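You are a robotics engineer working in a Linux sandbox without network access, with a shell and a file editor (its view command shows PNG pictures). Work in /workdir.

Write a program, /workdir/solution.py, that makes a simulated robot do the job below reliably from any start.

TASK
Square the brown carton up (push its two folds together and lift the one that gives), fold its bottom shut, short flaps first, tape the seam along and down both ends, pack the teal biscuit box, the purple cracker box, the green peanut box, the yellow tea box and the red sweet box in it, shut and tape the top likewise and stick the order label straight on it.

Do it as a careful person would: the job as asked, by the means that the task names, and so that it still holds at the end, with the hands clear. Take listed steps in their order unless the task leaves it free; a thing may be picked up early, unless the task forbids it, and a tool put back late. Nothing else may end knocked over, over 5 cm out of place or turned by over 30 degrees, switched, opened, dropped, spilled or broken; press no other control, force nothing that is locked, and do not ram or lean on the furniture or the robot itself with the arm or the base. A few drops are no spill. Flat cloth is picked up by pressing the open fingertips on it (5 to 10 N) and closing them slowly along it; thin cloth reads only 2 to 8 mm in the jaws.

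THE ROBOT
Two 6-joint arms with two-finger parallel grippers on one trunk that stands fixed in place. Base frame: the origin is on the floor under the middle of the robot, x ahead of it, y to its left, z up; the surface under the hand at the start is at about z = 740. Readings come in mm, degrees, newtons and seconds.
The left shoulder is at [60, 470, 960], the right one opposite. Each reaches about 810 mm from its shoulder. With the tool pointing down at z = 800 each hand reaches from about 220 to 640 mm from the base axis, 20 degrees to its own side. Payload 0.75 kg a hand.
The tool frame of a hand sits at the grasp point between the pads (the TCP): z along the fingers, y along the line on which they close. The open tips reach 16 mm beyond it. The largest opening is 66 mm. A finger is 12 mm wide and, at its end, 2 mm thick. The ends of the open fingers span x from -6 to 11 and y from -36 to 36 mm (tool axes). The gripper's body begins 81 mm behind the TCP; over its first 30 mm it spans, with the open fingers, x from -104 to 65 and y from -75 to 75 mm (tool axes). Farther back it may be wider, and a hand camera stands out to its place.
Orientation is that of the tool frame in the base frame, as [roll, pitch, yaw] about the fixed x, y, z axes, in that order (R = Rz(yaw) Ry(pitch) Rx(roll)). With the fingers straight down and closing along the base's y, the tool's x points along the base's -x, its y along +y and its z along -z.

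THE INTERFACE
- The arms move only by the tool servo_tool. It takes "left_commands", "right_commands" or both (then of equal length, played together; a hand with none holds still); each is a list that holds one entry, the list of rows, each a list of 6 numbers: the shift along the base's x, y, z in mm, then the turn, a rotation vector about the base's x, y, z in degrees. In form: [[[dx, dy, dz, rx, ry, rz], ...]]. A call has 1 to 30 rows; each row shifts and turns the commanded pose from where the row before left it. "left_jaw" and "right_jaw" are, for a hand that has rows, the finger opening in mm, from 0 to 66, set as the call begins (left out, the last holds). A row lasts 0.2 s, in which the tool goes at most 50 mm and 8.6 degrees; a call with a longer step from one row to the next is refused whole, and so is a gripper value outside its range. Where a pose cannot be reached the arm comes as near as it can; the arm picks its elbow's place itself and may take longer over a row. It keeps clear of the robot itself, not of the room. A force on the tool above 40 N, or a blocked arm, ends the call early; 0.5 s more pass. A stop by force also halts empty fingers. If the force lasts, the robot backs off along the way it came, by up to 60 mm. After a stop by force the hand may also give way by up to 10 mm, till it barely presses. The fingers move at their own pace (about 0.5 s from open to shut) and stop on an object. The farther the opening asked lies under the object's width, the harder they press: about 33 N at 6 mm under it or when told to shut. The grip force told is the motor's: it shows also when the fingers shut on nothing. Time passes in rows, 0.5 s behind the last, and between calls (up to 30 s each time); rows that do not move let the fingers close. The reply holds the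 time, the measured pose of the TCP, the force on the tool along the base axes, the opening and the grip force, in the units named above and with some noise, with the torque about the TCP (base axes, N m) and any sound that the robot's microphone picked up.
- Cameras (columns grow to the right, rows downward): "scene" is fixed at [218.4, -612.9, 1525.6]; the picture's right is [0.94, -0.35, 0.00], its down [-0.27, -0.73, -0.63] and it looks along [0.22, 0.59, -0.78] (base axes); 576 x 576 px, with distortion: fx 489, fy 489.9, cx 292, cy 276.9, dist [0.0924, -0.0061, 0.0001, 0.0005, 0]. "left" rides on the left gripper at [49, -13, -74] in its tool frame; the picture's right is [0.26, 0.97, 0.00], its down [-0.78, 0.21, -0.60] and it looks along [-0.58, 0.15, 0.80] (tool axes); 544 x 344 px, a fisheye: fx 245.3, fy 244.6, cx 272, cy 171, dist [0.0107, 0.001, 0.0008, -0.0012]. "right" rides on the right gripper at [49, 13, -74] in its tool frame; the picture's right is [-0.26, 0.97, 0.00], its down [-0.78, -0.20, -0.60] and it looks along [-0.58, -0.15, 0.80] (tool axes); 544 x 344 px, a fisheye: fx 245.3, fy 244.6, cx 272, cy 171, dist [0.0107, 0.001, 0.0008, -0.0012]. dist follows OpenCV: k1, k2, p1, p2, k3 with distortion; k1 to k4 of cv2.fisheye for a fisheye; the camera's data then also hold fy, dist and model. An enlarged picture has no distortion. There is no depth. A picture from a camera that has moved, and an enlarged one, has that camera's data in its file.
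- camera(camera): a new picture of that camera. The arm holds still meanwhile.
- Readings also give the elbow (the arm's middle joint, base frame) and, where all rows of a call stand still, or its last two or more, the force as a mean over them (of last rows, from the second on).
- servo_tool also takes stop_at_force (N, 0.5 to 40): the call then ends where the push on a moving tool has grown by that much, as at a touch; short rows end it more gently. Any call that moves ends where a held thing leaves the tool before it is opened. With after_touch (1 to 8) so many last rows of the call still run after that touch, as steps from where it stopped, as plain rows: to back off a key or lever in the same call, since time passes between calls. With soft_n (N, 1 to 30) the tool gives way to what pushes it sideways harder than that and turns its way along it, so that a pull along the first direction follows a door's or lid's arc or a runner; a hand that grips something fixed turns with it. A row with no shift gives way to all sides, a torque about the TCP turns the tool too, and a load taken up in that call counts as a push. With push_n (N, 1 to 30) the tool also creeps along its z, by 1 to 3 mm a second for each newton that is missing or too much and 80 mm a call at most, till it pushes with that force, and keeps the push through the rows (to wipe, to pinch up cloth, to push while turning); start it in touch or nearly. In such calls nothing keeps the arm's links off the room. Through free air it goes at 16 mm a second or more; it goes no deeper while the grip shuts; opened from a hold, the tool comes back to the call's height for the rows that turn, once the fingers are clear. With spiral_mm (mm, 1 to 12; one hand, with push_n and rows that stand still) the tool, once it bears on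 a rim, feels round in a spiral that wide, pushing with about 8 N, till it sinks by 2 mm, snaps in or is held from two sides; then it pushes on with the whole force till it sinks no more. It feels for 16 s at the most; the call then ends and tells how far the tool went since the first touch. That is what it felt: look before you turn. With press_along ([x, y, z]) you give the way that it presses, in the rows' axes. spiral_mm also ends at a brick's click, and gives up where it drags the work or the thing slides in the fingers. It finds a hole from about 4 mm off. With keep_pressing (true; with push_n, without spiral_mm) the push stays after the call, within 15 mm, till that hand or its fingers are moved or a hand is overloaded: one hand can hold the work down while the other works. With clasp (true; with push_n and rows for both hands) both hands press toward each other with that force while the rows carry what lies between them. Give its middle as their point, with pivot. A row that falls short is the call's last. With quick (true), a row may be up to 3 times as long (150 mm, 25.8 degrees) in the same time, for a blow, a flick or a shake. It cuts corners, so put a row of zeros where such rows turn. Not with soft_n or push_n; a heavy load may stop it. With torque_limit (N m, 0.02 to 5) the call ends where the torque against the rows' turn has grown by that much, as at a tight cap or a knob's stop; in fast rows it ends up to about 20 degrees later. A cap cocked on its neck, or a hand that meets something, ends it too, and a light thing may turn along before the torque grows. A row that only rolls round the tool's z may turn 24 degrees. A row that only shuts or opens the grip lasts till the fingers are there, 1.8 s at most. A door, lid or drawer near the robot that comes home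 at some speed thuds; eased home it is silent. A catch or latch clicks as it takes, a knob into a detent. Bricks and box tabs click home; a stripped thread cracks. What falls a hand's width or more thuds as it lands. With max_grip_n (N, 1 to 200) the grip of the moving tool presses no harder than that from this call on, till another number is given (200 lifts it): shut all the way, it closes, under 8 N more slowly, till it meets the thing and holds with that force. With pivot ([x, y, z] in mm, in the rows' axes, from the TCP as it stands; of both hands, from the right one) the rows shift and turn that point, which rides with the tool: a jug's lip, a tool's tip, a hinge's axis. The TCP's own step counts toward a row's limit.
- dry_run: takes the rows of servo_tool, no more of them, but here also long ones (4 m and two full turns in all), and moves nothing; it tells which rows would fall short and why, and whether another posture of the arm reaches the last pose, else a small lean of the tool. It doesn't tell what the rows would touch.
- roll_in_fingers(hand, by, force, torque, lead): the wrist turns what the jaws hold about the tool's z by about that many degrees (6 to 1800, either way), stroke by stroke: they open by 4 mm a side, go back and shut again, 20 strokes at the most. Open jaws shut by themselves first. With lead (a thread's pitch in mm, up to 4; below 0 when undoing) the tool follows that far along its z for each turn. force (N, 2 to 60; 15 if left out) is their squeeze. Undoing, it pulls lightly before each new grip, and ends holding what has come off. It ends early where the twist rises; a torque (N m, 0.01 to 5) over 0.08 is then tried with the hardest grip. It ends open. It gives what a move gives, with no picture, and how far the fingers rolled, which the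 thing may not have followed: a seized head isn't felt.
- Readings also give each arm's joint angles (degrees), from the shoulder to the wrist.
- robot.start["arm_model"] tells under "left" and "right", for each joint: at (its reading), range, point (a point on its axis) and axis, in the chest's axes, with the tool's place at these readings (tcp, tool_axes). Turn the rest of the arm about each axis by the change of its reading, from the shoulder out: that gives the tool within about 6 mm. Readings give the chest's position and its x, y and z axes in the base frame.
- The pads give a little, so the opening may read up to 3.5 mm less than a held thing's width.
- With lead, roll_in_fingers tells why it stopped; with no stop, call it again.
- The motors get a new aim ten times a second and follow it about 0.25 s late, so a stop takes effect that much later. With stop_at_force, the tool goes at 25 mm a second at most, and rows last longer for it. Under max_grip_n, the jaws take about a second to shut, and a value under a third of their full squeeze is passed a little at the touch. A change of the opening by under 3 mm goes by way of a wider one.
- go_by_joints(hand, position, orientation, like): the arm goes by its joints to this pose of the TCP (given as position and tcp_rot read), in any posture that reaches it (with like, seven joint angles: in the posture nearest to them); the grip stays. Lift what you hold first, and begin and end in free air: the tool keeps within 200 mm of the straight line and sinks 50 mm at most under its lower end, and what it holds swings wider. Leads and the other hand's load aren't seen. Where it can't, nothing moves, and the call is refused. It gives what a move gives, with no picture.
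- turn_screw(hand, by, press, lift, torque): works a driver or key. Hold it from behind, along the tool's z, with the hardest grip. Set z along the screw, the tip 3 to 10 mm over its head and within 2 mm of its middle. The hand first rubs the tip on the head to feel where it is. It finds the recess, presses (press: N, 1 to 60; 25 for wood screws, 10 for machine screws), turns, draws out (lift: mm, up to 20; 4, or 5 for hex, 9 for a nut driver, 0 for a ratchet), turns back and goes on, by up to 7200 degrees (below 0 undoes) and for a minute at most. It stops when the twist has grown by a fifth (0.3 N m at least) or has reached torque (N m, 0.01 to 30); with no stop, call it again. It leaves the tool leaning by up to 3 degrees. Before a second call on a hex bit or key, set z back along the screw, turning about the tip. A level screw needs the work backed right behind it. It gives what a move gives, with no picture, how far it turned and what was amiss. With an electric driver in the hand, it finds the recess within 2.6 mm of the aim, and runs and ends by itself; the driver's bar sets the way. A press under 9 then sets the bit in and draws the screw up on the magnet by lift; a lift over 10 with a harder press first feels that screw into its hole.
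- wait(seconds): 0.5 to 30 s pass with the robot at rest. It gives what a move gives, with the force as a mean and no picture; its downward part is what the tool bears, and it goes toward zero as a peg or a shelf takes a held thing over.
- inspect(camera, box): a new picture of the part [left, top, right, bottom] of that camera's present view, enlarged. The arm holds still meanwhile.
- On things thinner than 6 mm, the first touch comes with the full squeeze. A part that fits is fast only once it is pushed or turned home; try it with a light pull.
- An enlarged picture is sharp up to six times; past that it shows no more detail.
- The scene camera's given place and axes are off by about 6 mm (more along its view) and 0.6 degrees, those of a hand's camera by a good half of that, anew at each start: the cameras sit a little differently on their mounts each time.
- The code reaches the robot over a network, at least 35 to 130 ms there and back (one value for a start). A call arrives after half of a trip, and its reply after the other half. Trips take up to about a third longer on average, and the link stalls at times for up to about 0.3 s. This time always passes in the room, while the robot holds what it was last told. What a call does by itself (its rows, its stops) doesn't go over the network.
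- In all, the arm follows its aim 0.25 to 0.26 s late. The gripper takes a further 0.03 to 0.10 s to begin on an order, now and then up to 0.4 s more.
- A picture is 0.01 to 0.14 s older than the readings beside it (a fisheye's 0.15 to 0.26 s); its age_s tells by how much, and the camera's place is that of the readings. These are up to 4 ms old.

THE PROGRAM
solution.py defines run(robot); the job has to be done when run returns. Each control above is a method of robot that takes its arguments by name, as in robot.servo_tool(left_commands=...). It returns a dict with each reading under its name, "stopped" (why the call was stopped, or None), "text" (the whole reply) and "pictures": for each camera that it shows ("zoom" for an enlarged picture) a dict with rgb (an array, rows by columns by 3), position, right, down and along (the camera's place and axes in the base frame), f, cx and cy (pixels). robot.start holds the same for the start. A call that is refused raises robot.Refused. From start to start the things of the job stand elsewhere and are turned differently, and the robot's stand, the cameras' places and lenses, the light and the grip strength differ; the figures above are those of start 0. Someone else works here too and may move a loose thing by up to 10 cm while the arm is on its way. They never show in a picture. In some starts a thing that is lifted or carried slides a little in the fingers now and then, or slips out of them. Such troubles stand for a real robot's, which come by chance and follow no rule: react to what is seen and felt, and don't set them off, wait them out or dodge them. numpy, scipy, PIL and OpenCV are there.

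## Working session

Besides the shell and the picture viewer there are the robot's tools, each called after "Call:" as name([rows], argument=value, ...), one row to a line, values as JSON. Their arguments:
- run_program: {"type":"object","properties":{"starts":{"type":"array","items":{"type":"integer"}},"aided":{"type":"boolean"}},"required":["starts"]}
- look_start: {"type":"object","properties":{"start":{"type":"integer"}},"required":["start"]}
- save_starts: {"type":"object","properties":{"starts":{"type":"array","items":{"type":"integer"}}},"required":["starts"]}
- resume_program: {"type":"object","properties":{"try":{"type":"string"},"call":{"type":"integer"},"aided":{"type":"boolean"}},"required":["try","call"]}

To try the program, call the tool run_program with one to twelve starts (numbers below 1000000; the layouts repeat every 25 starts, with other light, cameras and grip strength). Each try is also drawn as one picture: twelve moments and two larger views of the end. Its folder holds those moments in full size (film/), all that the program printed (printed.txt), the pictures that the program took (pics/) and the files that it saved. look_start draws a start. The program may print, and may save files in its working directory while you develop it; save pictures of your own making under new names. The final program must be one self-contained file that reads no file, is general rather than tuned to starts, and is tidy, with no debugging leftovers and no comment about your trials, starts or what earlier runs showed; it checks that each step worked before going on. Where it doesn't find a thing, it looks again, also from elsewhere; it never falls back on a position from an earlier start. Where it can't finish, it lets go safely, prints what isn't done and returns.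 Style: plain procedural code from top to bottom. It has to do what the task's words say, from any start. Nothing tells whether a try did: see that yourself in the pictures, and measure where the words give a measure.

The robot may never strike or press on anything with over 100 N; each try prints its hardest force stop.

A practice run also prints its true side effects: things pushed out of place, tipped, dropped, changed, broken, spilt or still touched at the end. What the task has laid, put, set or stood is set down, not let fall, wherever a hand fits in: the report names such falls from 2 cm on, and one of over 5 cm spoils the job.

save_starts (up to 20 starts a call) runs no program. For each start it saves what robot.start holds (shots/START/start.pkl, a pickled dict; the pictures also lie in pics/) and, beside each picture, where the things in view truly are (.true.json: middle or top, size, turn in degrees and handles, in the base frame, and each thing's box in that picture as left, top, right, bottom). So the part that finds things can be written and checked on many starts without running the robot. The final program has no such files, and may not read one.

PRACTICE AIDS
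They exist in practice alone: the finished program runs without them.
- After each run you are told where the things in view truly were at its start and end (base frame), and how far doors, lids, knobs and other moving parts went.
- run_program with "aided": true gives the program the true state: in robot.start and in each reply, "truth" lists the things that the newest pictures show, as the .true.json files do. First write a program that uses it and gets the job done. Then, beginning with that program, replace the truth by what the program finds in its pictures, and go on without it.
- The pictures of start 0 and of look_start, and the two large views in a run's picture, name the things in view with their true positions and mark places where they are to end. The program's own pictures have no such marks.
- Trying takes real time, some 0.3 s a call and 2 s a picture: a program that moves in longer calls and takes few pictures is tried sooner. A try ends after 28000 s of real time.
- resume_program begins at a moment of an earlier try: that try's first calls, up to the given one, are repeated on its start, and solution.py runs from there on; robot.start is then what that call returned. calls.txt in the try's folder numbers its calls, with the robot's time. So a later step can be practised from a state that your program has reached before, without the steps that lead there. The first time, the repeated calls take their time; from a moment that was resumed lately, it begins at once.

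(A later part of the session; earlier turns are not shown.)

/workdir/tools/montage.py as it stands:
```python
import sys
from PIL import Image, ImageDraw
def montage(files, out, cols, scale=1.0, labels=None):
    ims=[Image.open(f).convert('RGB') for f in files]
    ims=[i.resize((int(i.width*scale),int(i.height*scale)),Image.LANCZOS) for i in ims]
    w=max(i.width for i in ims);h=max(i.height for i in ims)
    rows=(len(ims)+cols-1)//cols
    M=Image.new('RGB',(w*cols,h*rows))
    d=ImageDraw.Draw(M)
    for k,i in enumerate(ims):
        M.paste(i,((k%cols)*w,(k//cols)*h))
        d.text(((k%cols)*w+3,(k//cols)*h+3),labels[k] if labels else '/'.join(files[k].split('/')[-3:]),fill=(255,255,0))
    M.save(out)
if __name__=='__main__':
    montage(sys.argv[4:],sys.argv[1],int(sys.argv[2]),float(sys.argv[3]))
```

View /workdir/view/m.png

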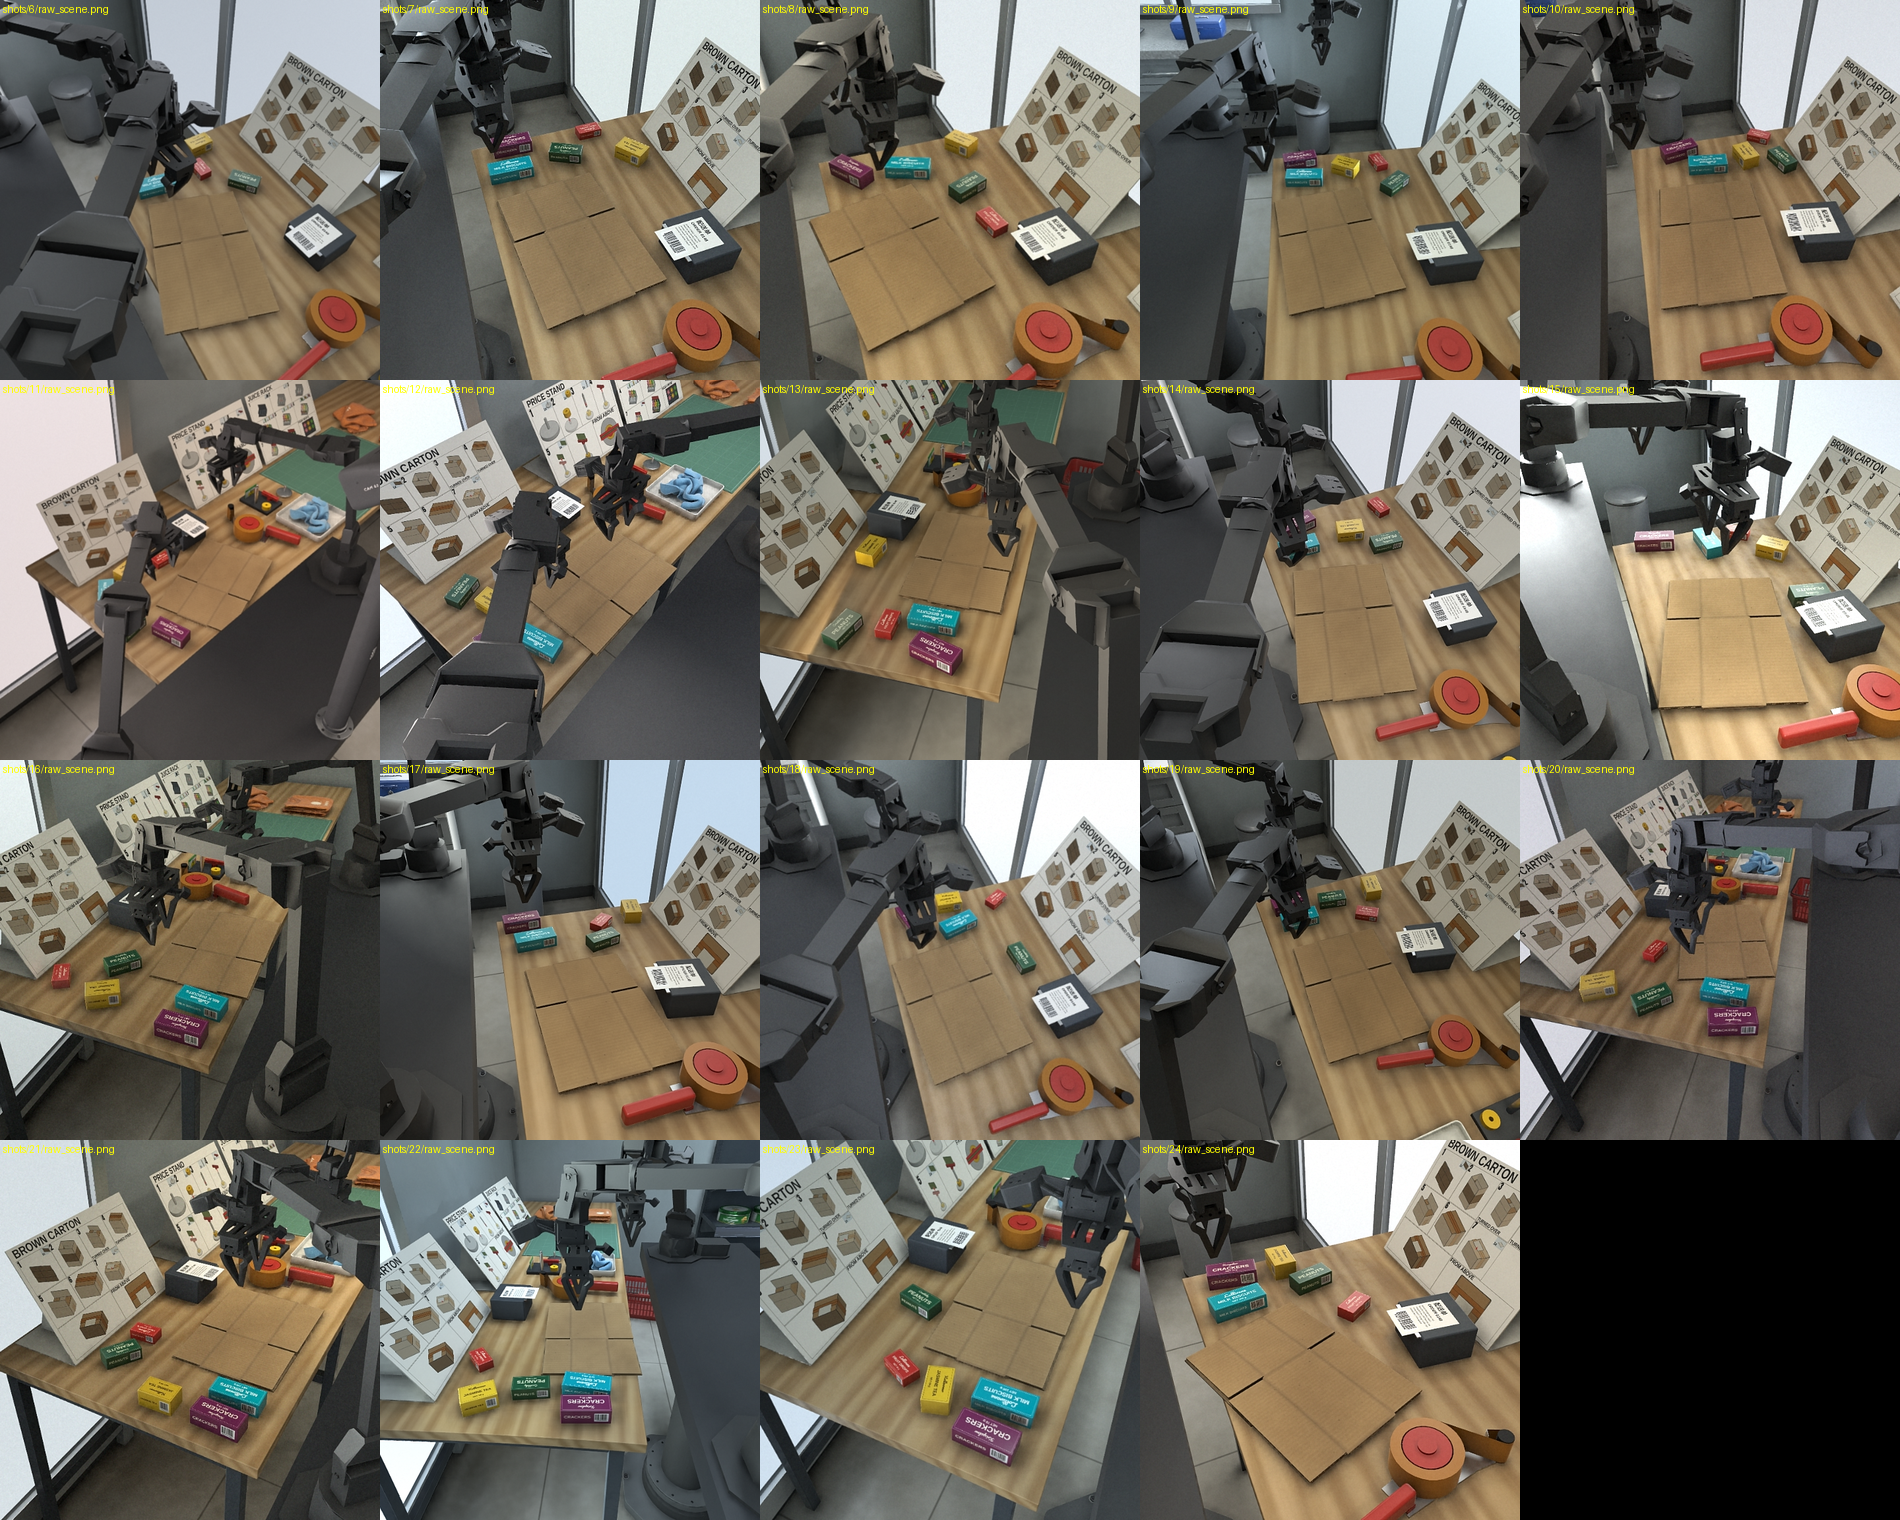

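```bash
cd /workdir; cat > solution.py <<'E'
import numpy as np, json, os, sys
def run(robot):
    print(os.getcwd(), [m for m in dir(robot) if not m.startswith('_')])
    for t in robot.start['truth']: print(t)
    r=robot.servo_tool(left_commands=[[[0,20,0,0,0,0]]*10], right_commands=[[[0,-30,0,0,0,0]]*10])
    print(r['text']); print(r.keys(), r['pictures'].keys())
    r=robot.camera(camera='scene')
    print(r['text'])
    for box in ([0,0,280,280],[0,100,140,240],[70,20,210,160],[130,100,270,240],[240,110,360,230],[370,90,540,260],[200,180,490,430]):
        r=robot.inspect(camera='scene',box=box)
        print(r['text'])
        print({k:(v if k!='rgb' else v.shape) for k,v in r['pictures']['zoom'].items()})
    for t in r['truth']: print(t)
E
```

```text
(no output)
```

Call:
run_program(starts=[2], aided=true)

```text
start 2: the program ran to its end; ended at 3 s after 9 calls; force stops 0; side effects: none; picture: runs/003_start2/film.png
truly, at the start (base frame, mm): brown carton middle [434.0, 50.0, 742.0], turned -90.0 degrees; teal biscuit box middle [359.0, 225.0, 758.0], turned 2.0 degrees; brown carton inside top [384.0, 50.0, 818.0], turned -90.0 degrees; purple cracker box middle [319.0, 326.0, 760.0], turned 175.0 degrees; green peanut box middle [509.0, 253.0, 757.0], turned -135.0 degrees; yellow tea box middle [667.0, 123.0, 761.0], turned 96.0 degrees; red sweet box middle [606.0, 313.0, 753.0], turned -93.0 degrees; order label middle [649.0, -145.0, 815.0], turned -90.0 degrees; brown carton back bottom flap middle [340.0, -100.0, 751.0], turned to 0.0 degrees (shut 90.0, open 0.0); brown carton front bottom flap middle [340.0, 50.0, 742.0], turned to 0.0 degrees (shut 90.0, open 0.0); brown carton back wall middle [434.0, -100.0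, 751.0], turned to 178.0 degrees (shut 90.0, open 0.0); brown carton left bottom flap middle [344.0, 85.0, 748.0], turned to 0.0 degrees (shut 90.0, open 0.0); brown carton left wall middle [434.0, 85.0, 748.0], turned to 2.0 degrees (shut 90.0, open 0.0); brown carton back top flap middle [528.0, -100.0, 751.0], turned to 0.0 degrees (shut 90.0, open 0.0); brown carton front top flap middle [528.0, 50.0, 742.0], turned to 0.0 degrees (shut 90.0, open 0.0); brown carton left top flap middle [524.0, 85.0, 748.0], turned to 0.0 degrees (shut 90.0, open 0.0)
truly, at the end (base frame, mm): brown carton middle [434.0, 50.0, 742.0], turned -90.0 degrees; teal biscuit box middle [359.0, 225.0, 758.0], turned 2.0 degrees; brown carton inside top [384.0, 50.0, 818.0], turned -90.0 degrees; purple cracker box middle [319.0, 326.0, 760.0], turned 175.0 degrees; green peanut box middle [509.0, 253.0, 757.0], turned -135.0 degrees; yellow tea box middle [667.0, 123.0, 761.0], turned 96.0 degrees; red sweet box middle [606.0, 313.0, 753.0], turned -93.0 degrees; order label middle [649.0, -145.0, 815.0], turned -90.0 degrees; blue towel middle [385.0, -545.0, 767.0], its own corners [[467.0, -512.0, 768.0], [392.0, -566.0, 752.0], [437.0, -632.0, 756.0], [357.0, -468.0, 748.0]], 21% lying open; red tape gun middle [473.0, -316.0, 769.0], turned 2.0 degrees; white tray middle [389.0, -540.0, 754.0], turned -90.0 degrees; brown carton right bottom flap middle [344.0, -135.0, 744.0], turned to -0.0 degrees (shut 90.0, open 0.0); yellow collar middle [547.0, -463.0, 762.0], turned 90.0 degrees; brown carton back bottom flap middle [340.0, -100.0, 751.0], turned to 0.0 degrees (shut 90.0, open 0.0); silver stem middle [600.0, -462.0, 796.0], turned 90.0 degrees; brown carton back wall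 middle [434.0, -100.0, 751.0], turned to 178.0 degrees (shut 90.0, open 0.0)
truly, parts that move: brown carton back bottom flap turns from 90 (shut) to 0 (open) degrees: 0 at the start, 0 to 0 on the way, 0 at the end; brown carton front bottom flap turns from 90 (shut) to 0 (open) degrees: 0 at the start, 0 to 0 on the way, 0 at the end; brown carton back wall turns from 90 (shut) to 0 (open) degrees: 178 at the start, 178 to 178 on the way, 178 at the end; brown carton left bottom flap turns from 90 (shut) to 0 (open) degrees: 0 at the start, 0 to 0 on the way, 0 at the end; brown carton left wall turns from 90 (shut) to 0 (open) degrees: 2 at the start, 2 to 2 on the way, 2 at the end; brown carton back top flap turns from 90 (shut) to 0 (open) degrees: 0 at the start, 0 to 0 on the way, 0 at the end; brown carton front top flap turns from 90 (shut) to 0 (open) degrees: 0 at the start, 0 to 0 on the way, 0 at the end; brown carton left top flap turns from 90 (shut) to 0 (open) degrees: 0 at the start, 0 to 0 on the way, 0 at the end
.0], 'yaw': -90.0, 'tilt': 0, 'foot_top_z': [740.0, 743.0]}
{'name': 'teal biscuit box', 'centre': [359.0, 225.0, 758.0], 'size': [115.0, 50.0, 36.0], 'yaw': 2.0, 'tilt': 0, 'foot_top_z': [740.0, 776.0]}
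{'name': 'brown carton inside', 'top': [384.0, 50.0, 818.0], 'size': [208.0, 138.0], 'yaw': -90.0}
{'name': 'purple cracker box', 'centre': [319.0, 326.0, 760.0], 'size': [110.0, 48.0, 40.0], 'yaw': 175.0, 'tilt': 0, 'foot_top_z': [740.0, 780.0]}
{'name': 'green peanut box', 'centre': [509.0, 253.0, 757.0], 'size': [90.0, 45.0, 34.0], 'yaw': -135.0, 'tilt': 0, 'foot_top_z': [740.0, 774.0]}
{'name': 'yellow tea box', 'centre': [667.0, 123.0, 761.0], 'size': [80.0, 52.0, 42.0], 'yaw': 96.0, 'tilt': 0, 'foot_top_z': [740.0, 782.0]}
{'name': 'red sweet box', 'centre': [606.0, 313.0, 753.0], 'size': [70.0, 40.0, 26.0], 'yaw': -93.0, 'tilt': 0, 'foot_top_z': [740.0, 766.0]}
{'name': 'order label', 'centre': [649.0, -145.0, 815.0], 'size': [76.0, 114.0, 0.0], 'yaw': -90.0, 'tilt': 0, 'foot_top_z': [814.0, 816.0]}
{'name': 'blue towel', 'centre': [385.0, -545.0, 767.0], 'corners': [[315.0, -552.0, 749.0], [437.0, -632.0, 756.0], [462.0, -499.0, 775.0], [314.0, -479.0, 767.0]], 'top_z': 806.0, 'own_corners': [[467.0, -512.0, 768.0], [392.0, -566.0, 752.0], [437.0, -632.0, 756.0], [357.0, -468.0, 748.0]], 'lies_open': 0.21}
{'name': 'red tape gun', 'centre': [473.0, -316.0, 769.0], 'size': [307.0, 125.0, 58.0], 'yaw': 2.0, 'tilt': 0, 'foot_top_z': [740.0, 798.0], 'handles': [[380.0, -337.0, 769.0]]}
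{'name': 'white tray', 'centre': [389.0, -540.0, 754.0], 'size': [200.0, 200.0, 28.0], 'yaw': -90.0, 'tilt': 0, 'foot_top_z': [740.0, 768.0]}
{'name': 'yellow collar', 'centre': [547.0, -463.0, 762.0], 'size': [34.0, 32.0, 16.0], 'yaw': 90.0, 'tilt': 0, 'foot_top_z': [754.0, 770.0]}
{'name': 'brown carton back bottom flap', 'centre': [340.0, -100.0, 751.0], 'handles': [[310.0, -136.0, 751.0]], 'moves': 'turns', 'axis': [0.0, -1.0, 0.0], 'pivot': [378.0, -100.0, 751.0], 'now': 0.0, 'shut_open': [90.0, 0.0]}
{'name': 'silver stem', 'centre': [600.0, -462.0, 796.0], 'size': [14.0, 14.0, 85.0], 'yaw': 90.0, 'tilt': 0, 'foot_top_z': [754.0, 839.0]}
{'name': 'brown carton back wall', 'centre': [434.0, -100.0, 751.0], 'moves': 'turns', 'axis': [-1.0, 0.0, 0.0], 'pivot': [434.0, -210.0, 749.0], 'now': 178.0, 'shut_open': [90.0, 0.0]}
{'name': 'red ticket holder', 'centre': [572.0, -518.0, 766.0], 'size': [76.0, 22.0, 24.0], 'yaw': 180.0, 'tilt': 0, 'foot_top_z': [754.0, 778.0]}
```

```bash
cd /workdir; ls -R runs/003_start2; head -c 7000 runs/003_start2/printed.txt | cut -c1-400; cat runs/003_start2/calls.txt
```

```text
runs/003_start2:
calls.txt
film
film.png
pics
printed.txt
solution.py

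runs/003_start2/film:
00_0s.png
01_0s.png
02_0s.png
03_3s.png
04_3s.png
05_3s.png
06_3s.png
07_3s.png
08_3s.png
09_3s.png
10_3s.png
11_3s.png

runs/003_start2/pics:
000_left.json
000_left.png
000_right.json
000_right.png
000_scene.json
000_scene.png
002_scene.json
002_scene.png
003_zoom.json
003_zoom.png
004_zoom.json
004_zoom.png
005_zoom.json
005_zoom.png
006_zoom.json
006_zoom.png
007_zoom.json
007_zoom.png
008_zoom.json
008_zoom.png
009_zoom.json
009_zoom.png
/workdir/runs/003_start2 ['Refused', 'start']
{'name': 'brown carton', 'centre': [434.0, 50.0, 742.0], 'size': [220.0, 111.0, 4.0], 'yaw': -90.0, 'tilt': 0, 'foot_top_z': [740.0, 743.0]}
{'name': 'teal biscuit box', 'centre': [359.0, 225.0, 758.0], 'size': [115.0, 50.0, 36.0], 'yaw': 2.0, 'tilt': 0, 'foot_top_z': [740.0, 776.0]}
{'name': 'brown carton inside', 'top': [384.0, 50.0, 818.0], 'size': [208.0, 138.0], 'yaw': -90.0}
{'name': 'purple cracker box', 'centre': [319.0, 326.0, 760.0], 'size': [110.0, 48.0, 40.0], 'yaw': 175.0, 'tilt': 0, 'foot_top_z': [740.0, 780.0]}
{'name': 'green peanut box', 'centre': [509.0, 253.0, 757.0], 'size': [90.0, 45.0, 34.0], 'yaw': -135.0, 'tilt': 0, 'foot_top_z': [740.0, 774.0]}
{'name': 'yellow tea box', 'centre': [667.0, 123.0, 761.0], 'size': [80.0, 52.0, 42.0], 'yaw': 96.0, 'tilt': 0, 'foot_top_z': [740.0, 782.0]}
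{'name': 'red sweet box', 'centre': [606.0, 313.0, 753.0], 'size': [70.0, 40.0, 26.0], 'yaw': -93.0, 'tilt': 0, 'foot_top_z': [740.0, 766.0]}
{'name': 'order label', 'centre': [649.0, -145.0, 815.0], 'size': [76.0, 114.0, 0.0], 'yaw': -90.0, 'tilt': 0, 'foot_top_z': [814.0, 816.0]}
{'name': 'brown carton back bottom flap', 'centre': [340.0, -100.0, 751.0], 'handles': [[310.0, -136.0, 751.0]], 'moves': 'turns', 'axis': [0.0, -1.0, 0.0], 'pivot': [378.0, -100.0, 751.0], 'now': 0.0, 'shut_open': [90.0, 0.0]}
{'name': 'brown carton front bottom flap', 'centre': [340.0, 50.0, 742.0], 'handles': [[310.0, 86.0, 742.0]], 'moves': 'turns', 'axis': [0.0, 1.0, 0.0], 'pivot': [378.0, 50.0, 742.0], 'now': 0.0, 'shut_open': [90.0, 0.0]}
{'name': 'brown carton back wall', 'centre': [434.0, -100.0, 751.0], 'moves': 'turns', 'axis': [-1.0, 0.0, 0.0], 'pivot': [434.0, -210.0, 749.0], 'now': 178.0, 'shut_open': [90.0, 0.0]}
{'name': 'brown carton left bottom flap', 'centre': [344.0, 85.0, 748.0], 'handles': [[314.0, 61.0, 749.0]], 'moves': 'turns', 'axis': [0.0, -1.0, 0.03], 'pivot': [382.0, 85.0, 748.0], 'now': 0.0, 'shut_open': [90.0, 0.0]}
{'name': 'brown carton left wall', 'centre': [434.0, 85.0, 748.0], 'moves': 'turns', 'axis': [-1.0, 0.0, 0.0], 'pivot': [434.0, 10.0, 749.0], 'now': 2.0, 'shut_open': [90.0, 0.0]}
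{'name': 'brown carton back top flap', 'centre': [528.0, -100.0, 751.0], 'handles': [[558.0, -100.0, 751.0]], 'moves': 'turns', 'axis': [0.0, 1.0, 0.0], 'pivot': [490.0, -100.0, 751.0], 'now': 0.0, 'shut_open': [90.0, 0.0]}
{'name': 'brown carton front top flap', 'centre': [528.0, 50.0, 742.0], 'handles': [[558.0, 50.0, 742.0]], 'moves': 'turns', 'axis': [0.0, -1.0, 0.0], 'pivot': [490.0, 50.0, 742.0], 'now': 0.0, 'shut_open': [90.0, 0.0]}
{'name': 'brown carton left top flap', 'centre': [524.0, 85.0, 748.0], 'handles': [[554.0, 85.0, 748.0]], 'moves': 'turns', 'axis': [0.0, 1.0, -0.03], 'pivot': [486.0, 85.0, 748.0], 'now': 0.0, 'shut_open': [90.0, 0.0]}
time_s: 2.5
left_position: [440.8, 583.4, 1053.7]
left_tcp_rot: [-179.7, -0.5, -179.9]
left_contact_force: [-7.7, -2.5, -5.0]
left_moment: [0.16, -0.27, 0.02]
left_gripper_width: 66.0
left_grasp_force: 0.1
left_joint angles: [-16.7, 7.7, 0.0, 81.5, 0.2, 91.4, -16.6]
left_elbow: [155.1, 499.0, 1249.0]
right_position: [283.2, -365.3, 1057.1]
right_tcp_rot: [-179.9, -0.6, -179.9]
right_contact_force: [5.4, 3.6, 2.5]
right_moment: [0.09, -0.23, -0.02]
right_gripper_width: 66.0
right_grasp_force: 0.1
right_joint angles: [25.0, -20.9, 0.0, 111.7, 0.2, 89.8, 24.8]
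right_elbow: [13.7, -492.0, 1261.9]
left joints allow a turn about the tool's z of: [150.0, -190.0]
right joints allow a turn about the tool's z of: [150.0, -200.0]
chest position: [0.1, -0.2, 960.1]
chest axes: [[1.0, 0.0, 0.0], [0.0, 1.0, 0.0], [0.0, 0.0, 1.0]]
dict_keys(['stopped', 'text', 'time_s', 'left_position', 'left_tcp_rot', 'left_contact_force', 'left_moment', 'left_gripper_width', 'left_grasp_force', 'left_joint angles', 'left_elbow', 'right_position', 'right_tcp_rot', 'right_contact_force', 'right_moment', 'right_gripper_width', 'right_grasp_force', 'right_joint angles', 'right_elbow', "left joints allow a turn about the tool's z of", "right j
taken
2.10 times; it has an f, cx and cy of its own
{'position': array([  69.8,  458.4, 1584.8]), 'right': array([-0.7168, -0.6972,  0.    ]), 'down': array([-0.5613,  0.5771, -0.5932]), 'along': array([ 0.4136, -0.4252, -0.805 ]), 'f': 1286.0, 'cx': 600.8, 'cy': 569.4, 'age_s': 0.051, 'rgb': (576, 576, 3)}
4.17 times; it has an f, cx and cy of its own
{'position': array([  69.8,  458.4, 1584.8]), 'right': array([-0.7168, -0.6972,  0.    ]), 'down': array([-0.5613,  0.5771, -0.5932]), 'along': array([ 0.4136, -0.4252, -0.805 ]), 'f': 2554.5, 'cx': 1197.2, 'cy': 726.4, 'age_s': 0.044, 'rgb': (576, 576, 3)}
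4.17 times; it has an f, cx and cy of its own
{'position': array([  69.8,  458.4, 1584.8]), 'right': array([-0.7168, -0.6972,  0.    ]), 'down': array([-0.5613,  0.5771, -0.5932]), 'along': array([ 0.4136, -0.4252, -0.805 ]), 'f': 2556.0, 'cx': 912.1, 'cy': 1053.3, 'age_s': 0.037, 'rgb': (576, 576, 3)}
4.14 times; it has an f, cx and cy of its own
{'position': array([  69.8,  458.4, 1584.8]), 'right': array([-0.7168, -0.6972,  0.    ]), 'down': array([-0.5613,  0.5771, -0.5932]), 'along': array([ 0.4136, -0.4252, -0.805 ]), 'f': 2538.0, 'cx': 666.2, 'cy': 726.2, 'age_s': 0.054, 'rgb': (576, 576, 3)}
4.81 times; it has an f, cx and cy of its own
{'position': array([  69.8,  458.4, 1584.8]), 'right': array([-0.7168, -0.6972,  0.    ]), 'down': array([-0.5613,  0.5771, -0.5932]), 'along': array([ 0.4136, -0.4252, -0.805 ]), 'f': 2948.3, 'cx': 249.8, 'cy': 798.1, 'age_s': 0.027, 'rgb': (576, 576, 3)}
3.42 times; it has an f, cx and cy of its own
{'position': array([  69.8,  458.4, 1584.8]), 'right': array([-0.7168, -0.6972,  0.    ]), 'down': array([-0.5613,  0.5771, -0.5932]), 'along': array([ 0.4136, -0.4252, -0.805 ]), 'f': 2100.2, 'cx': -262.7, 'cy': 632.7, 'age_s': 0.054, 'rgb': (576, 576, 3)}
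2.00 times; it has an f, cx and cy of its own
{'position': array([  69.8,  458.4, 1584.8]), 'right': array([-0.7168, -0.6972,  0.    ]), 'down': array([-0.5613,  0.5771, -0.5932]), 'along': array([ 0.4136, -0.4252, -0.805 ]), 'f': 1227.2, 'cx': 183.6, 'cy': 232.5, 'age_s': 0.047, 'rgb': (576, 576, 3)}
{'name': 'brown carton', 'centre': [434.0, 50.0, 742.0], 'size': [220.0, 111.0, 4.0], 'yaw': -90.0, 'tilt': 0, 'foot_top_z': [740.0, 743.0]}
{'name': 'teal biscuit box', 'centre': [359.0, 225.0, 758.0], 'size': [115.0, 50.0, 36.0], 'yaw': 2.0, 'tilt': 0, 'foot_top_z': [740.0, 776.0]}
{'name': 'brown carton inside', 'top': [384.0, 50.0, 818.0], 'size': [208.0, 138.0], 'yaw': -90.0}
{'name': 'purple cracker box', 'centre': [319.0, 326.0, 760.0], 'size': [110.0, 48.0, 40.0], 'yaw': 175.0, 'tilt': 0, 'foot_top_z': [740.0, 780.0]}
{'name': 'green peanut box', 'centre': [509.0, 253.0, 757.0], 'size': [90.0, 45.0, 34.0], 'yaw': -135.0, 'tilt': 0, 'foot_top_z': [740.0, 774.0]}
{
1 2.5 s servo_tool
2 2.6 s camera
3 2.7 s inspect
4 2.7 s inspect
5 2.8 s inspect
6 2.8 s inspect
7 2.9 s inspect
8 2.9 s inspect
9 3.0 s inspect
```

```bash
cd /workdir; python3 tools/montage.py view/m.png 3 1.0 runs/003_start2/pics/00[3-9]_zoom.png runs/003_start2/pics/002_scene.png
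```

```text
(no output)
```

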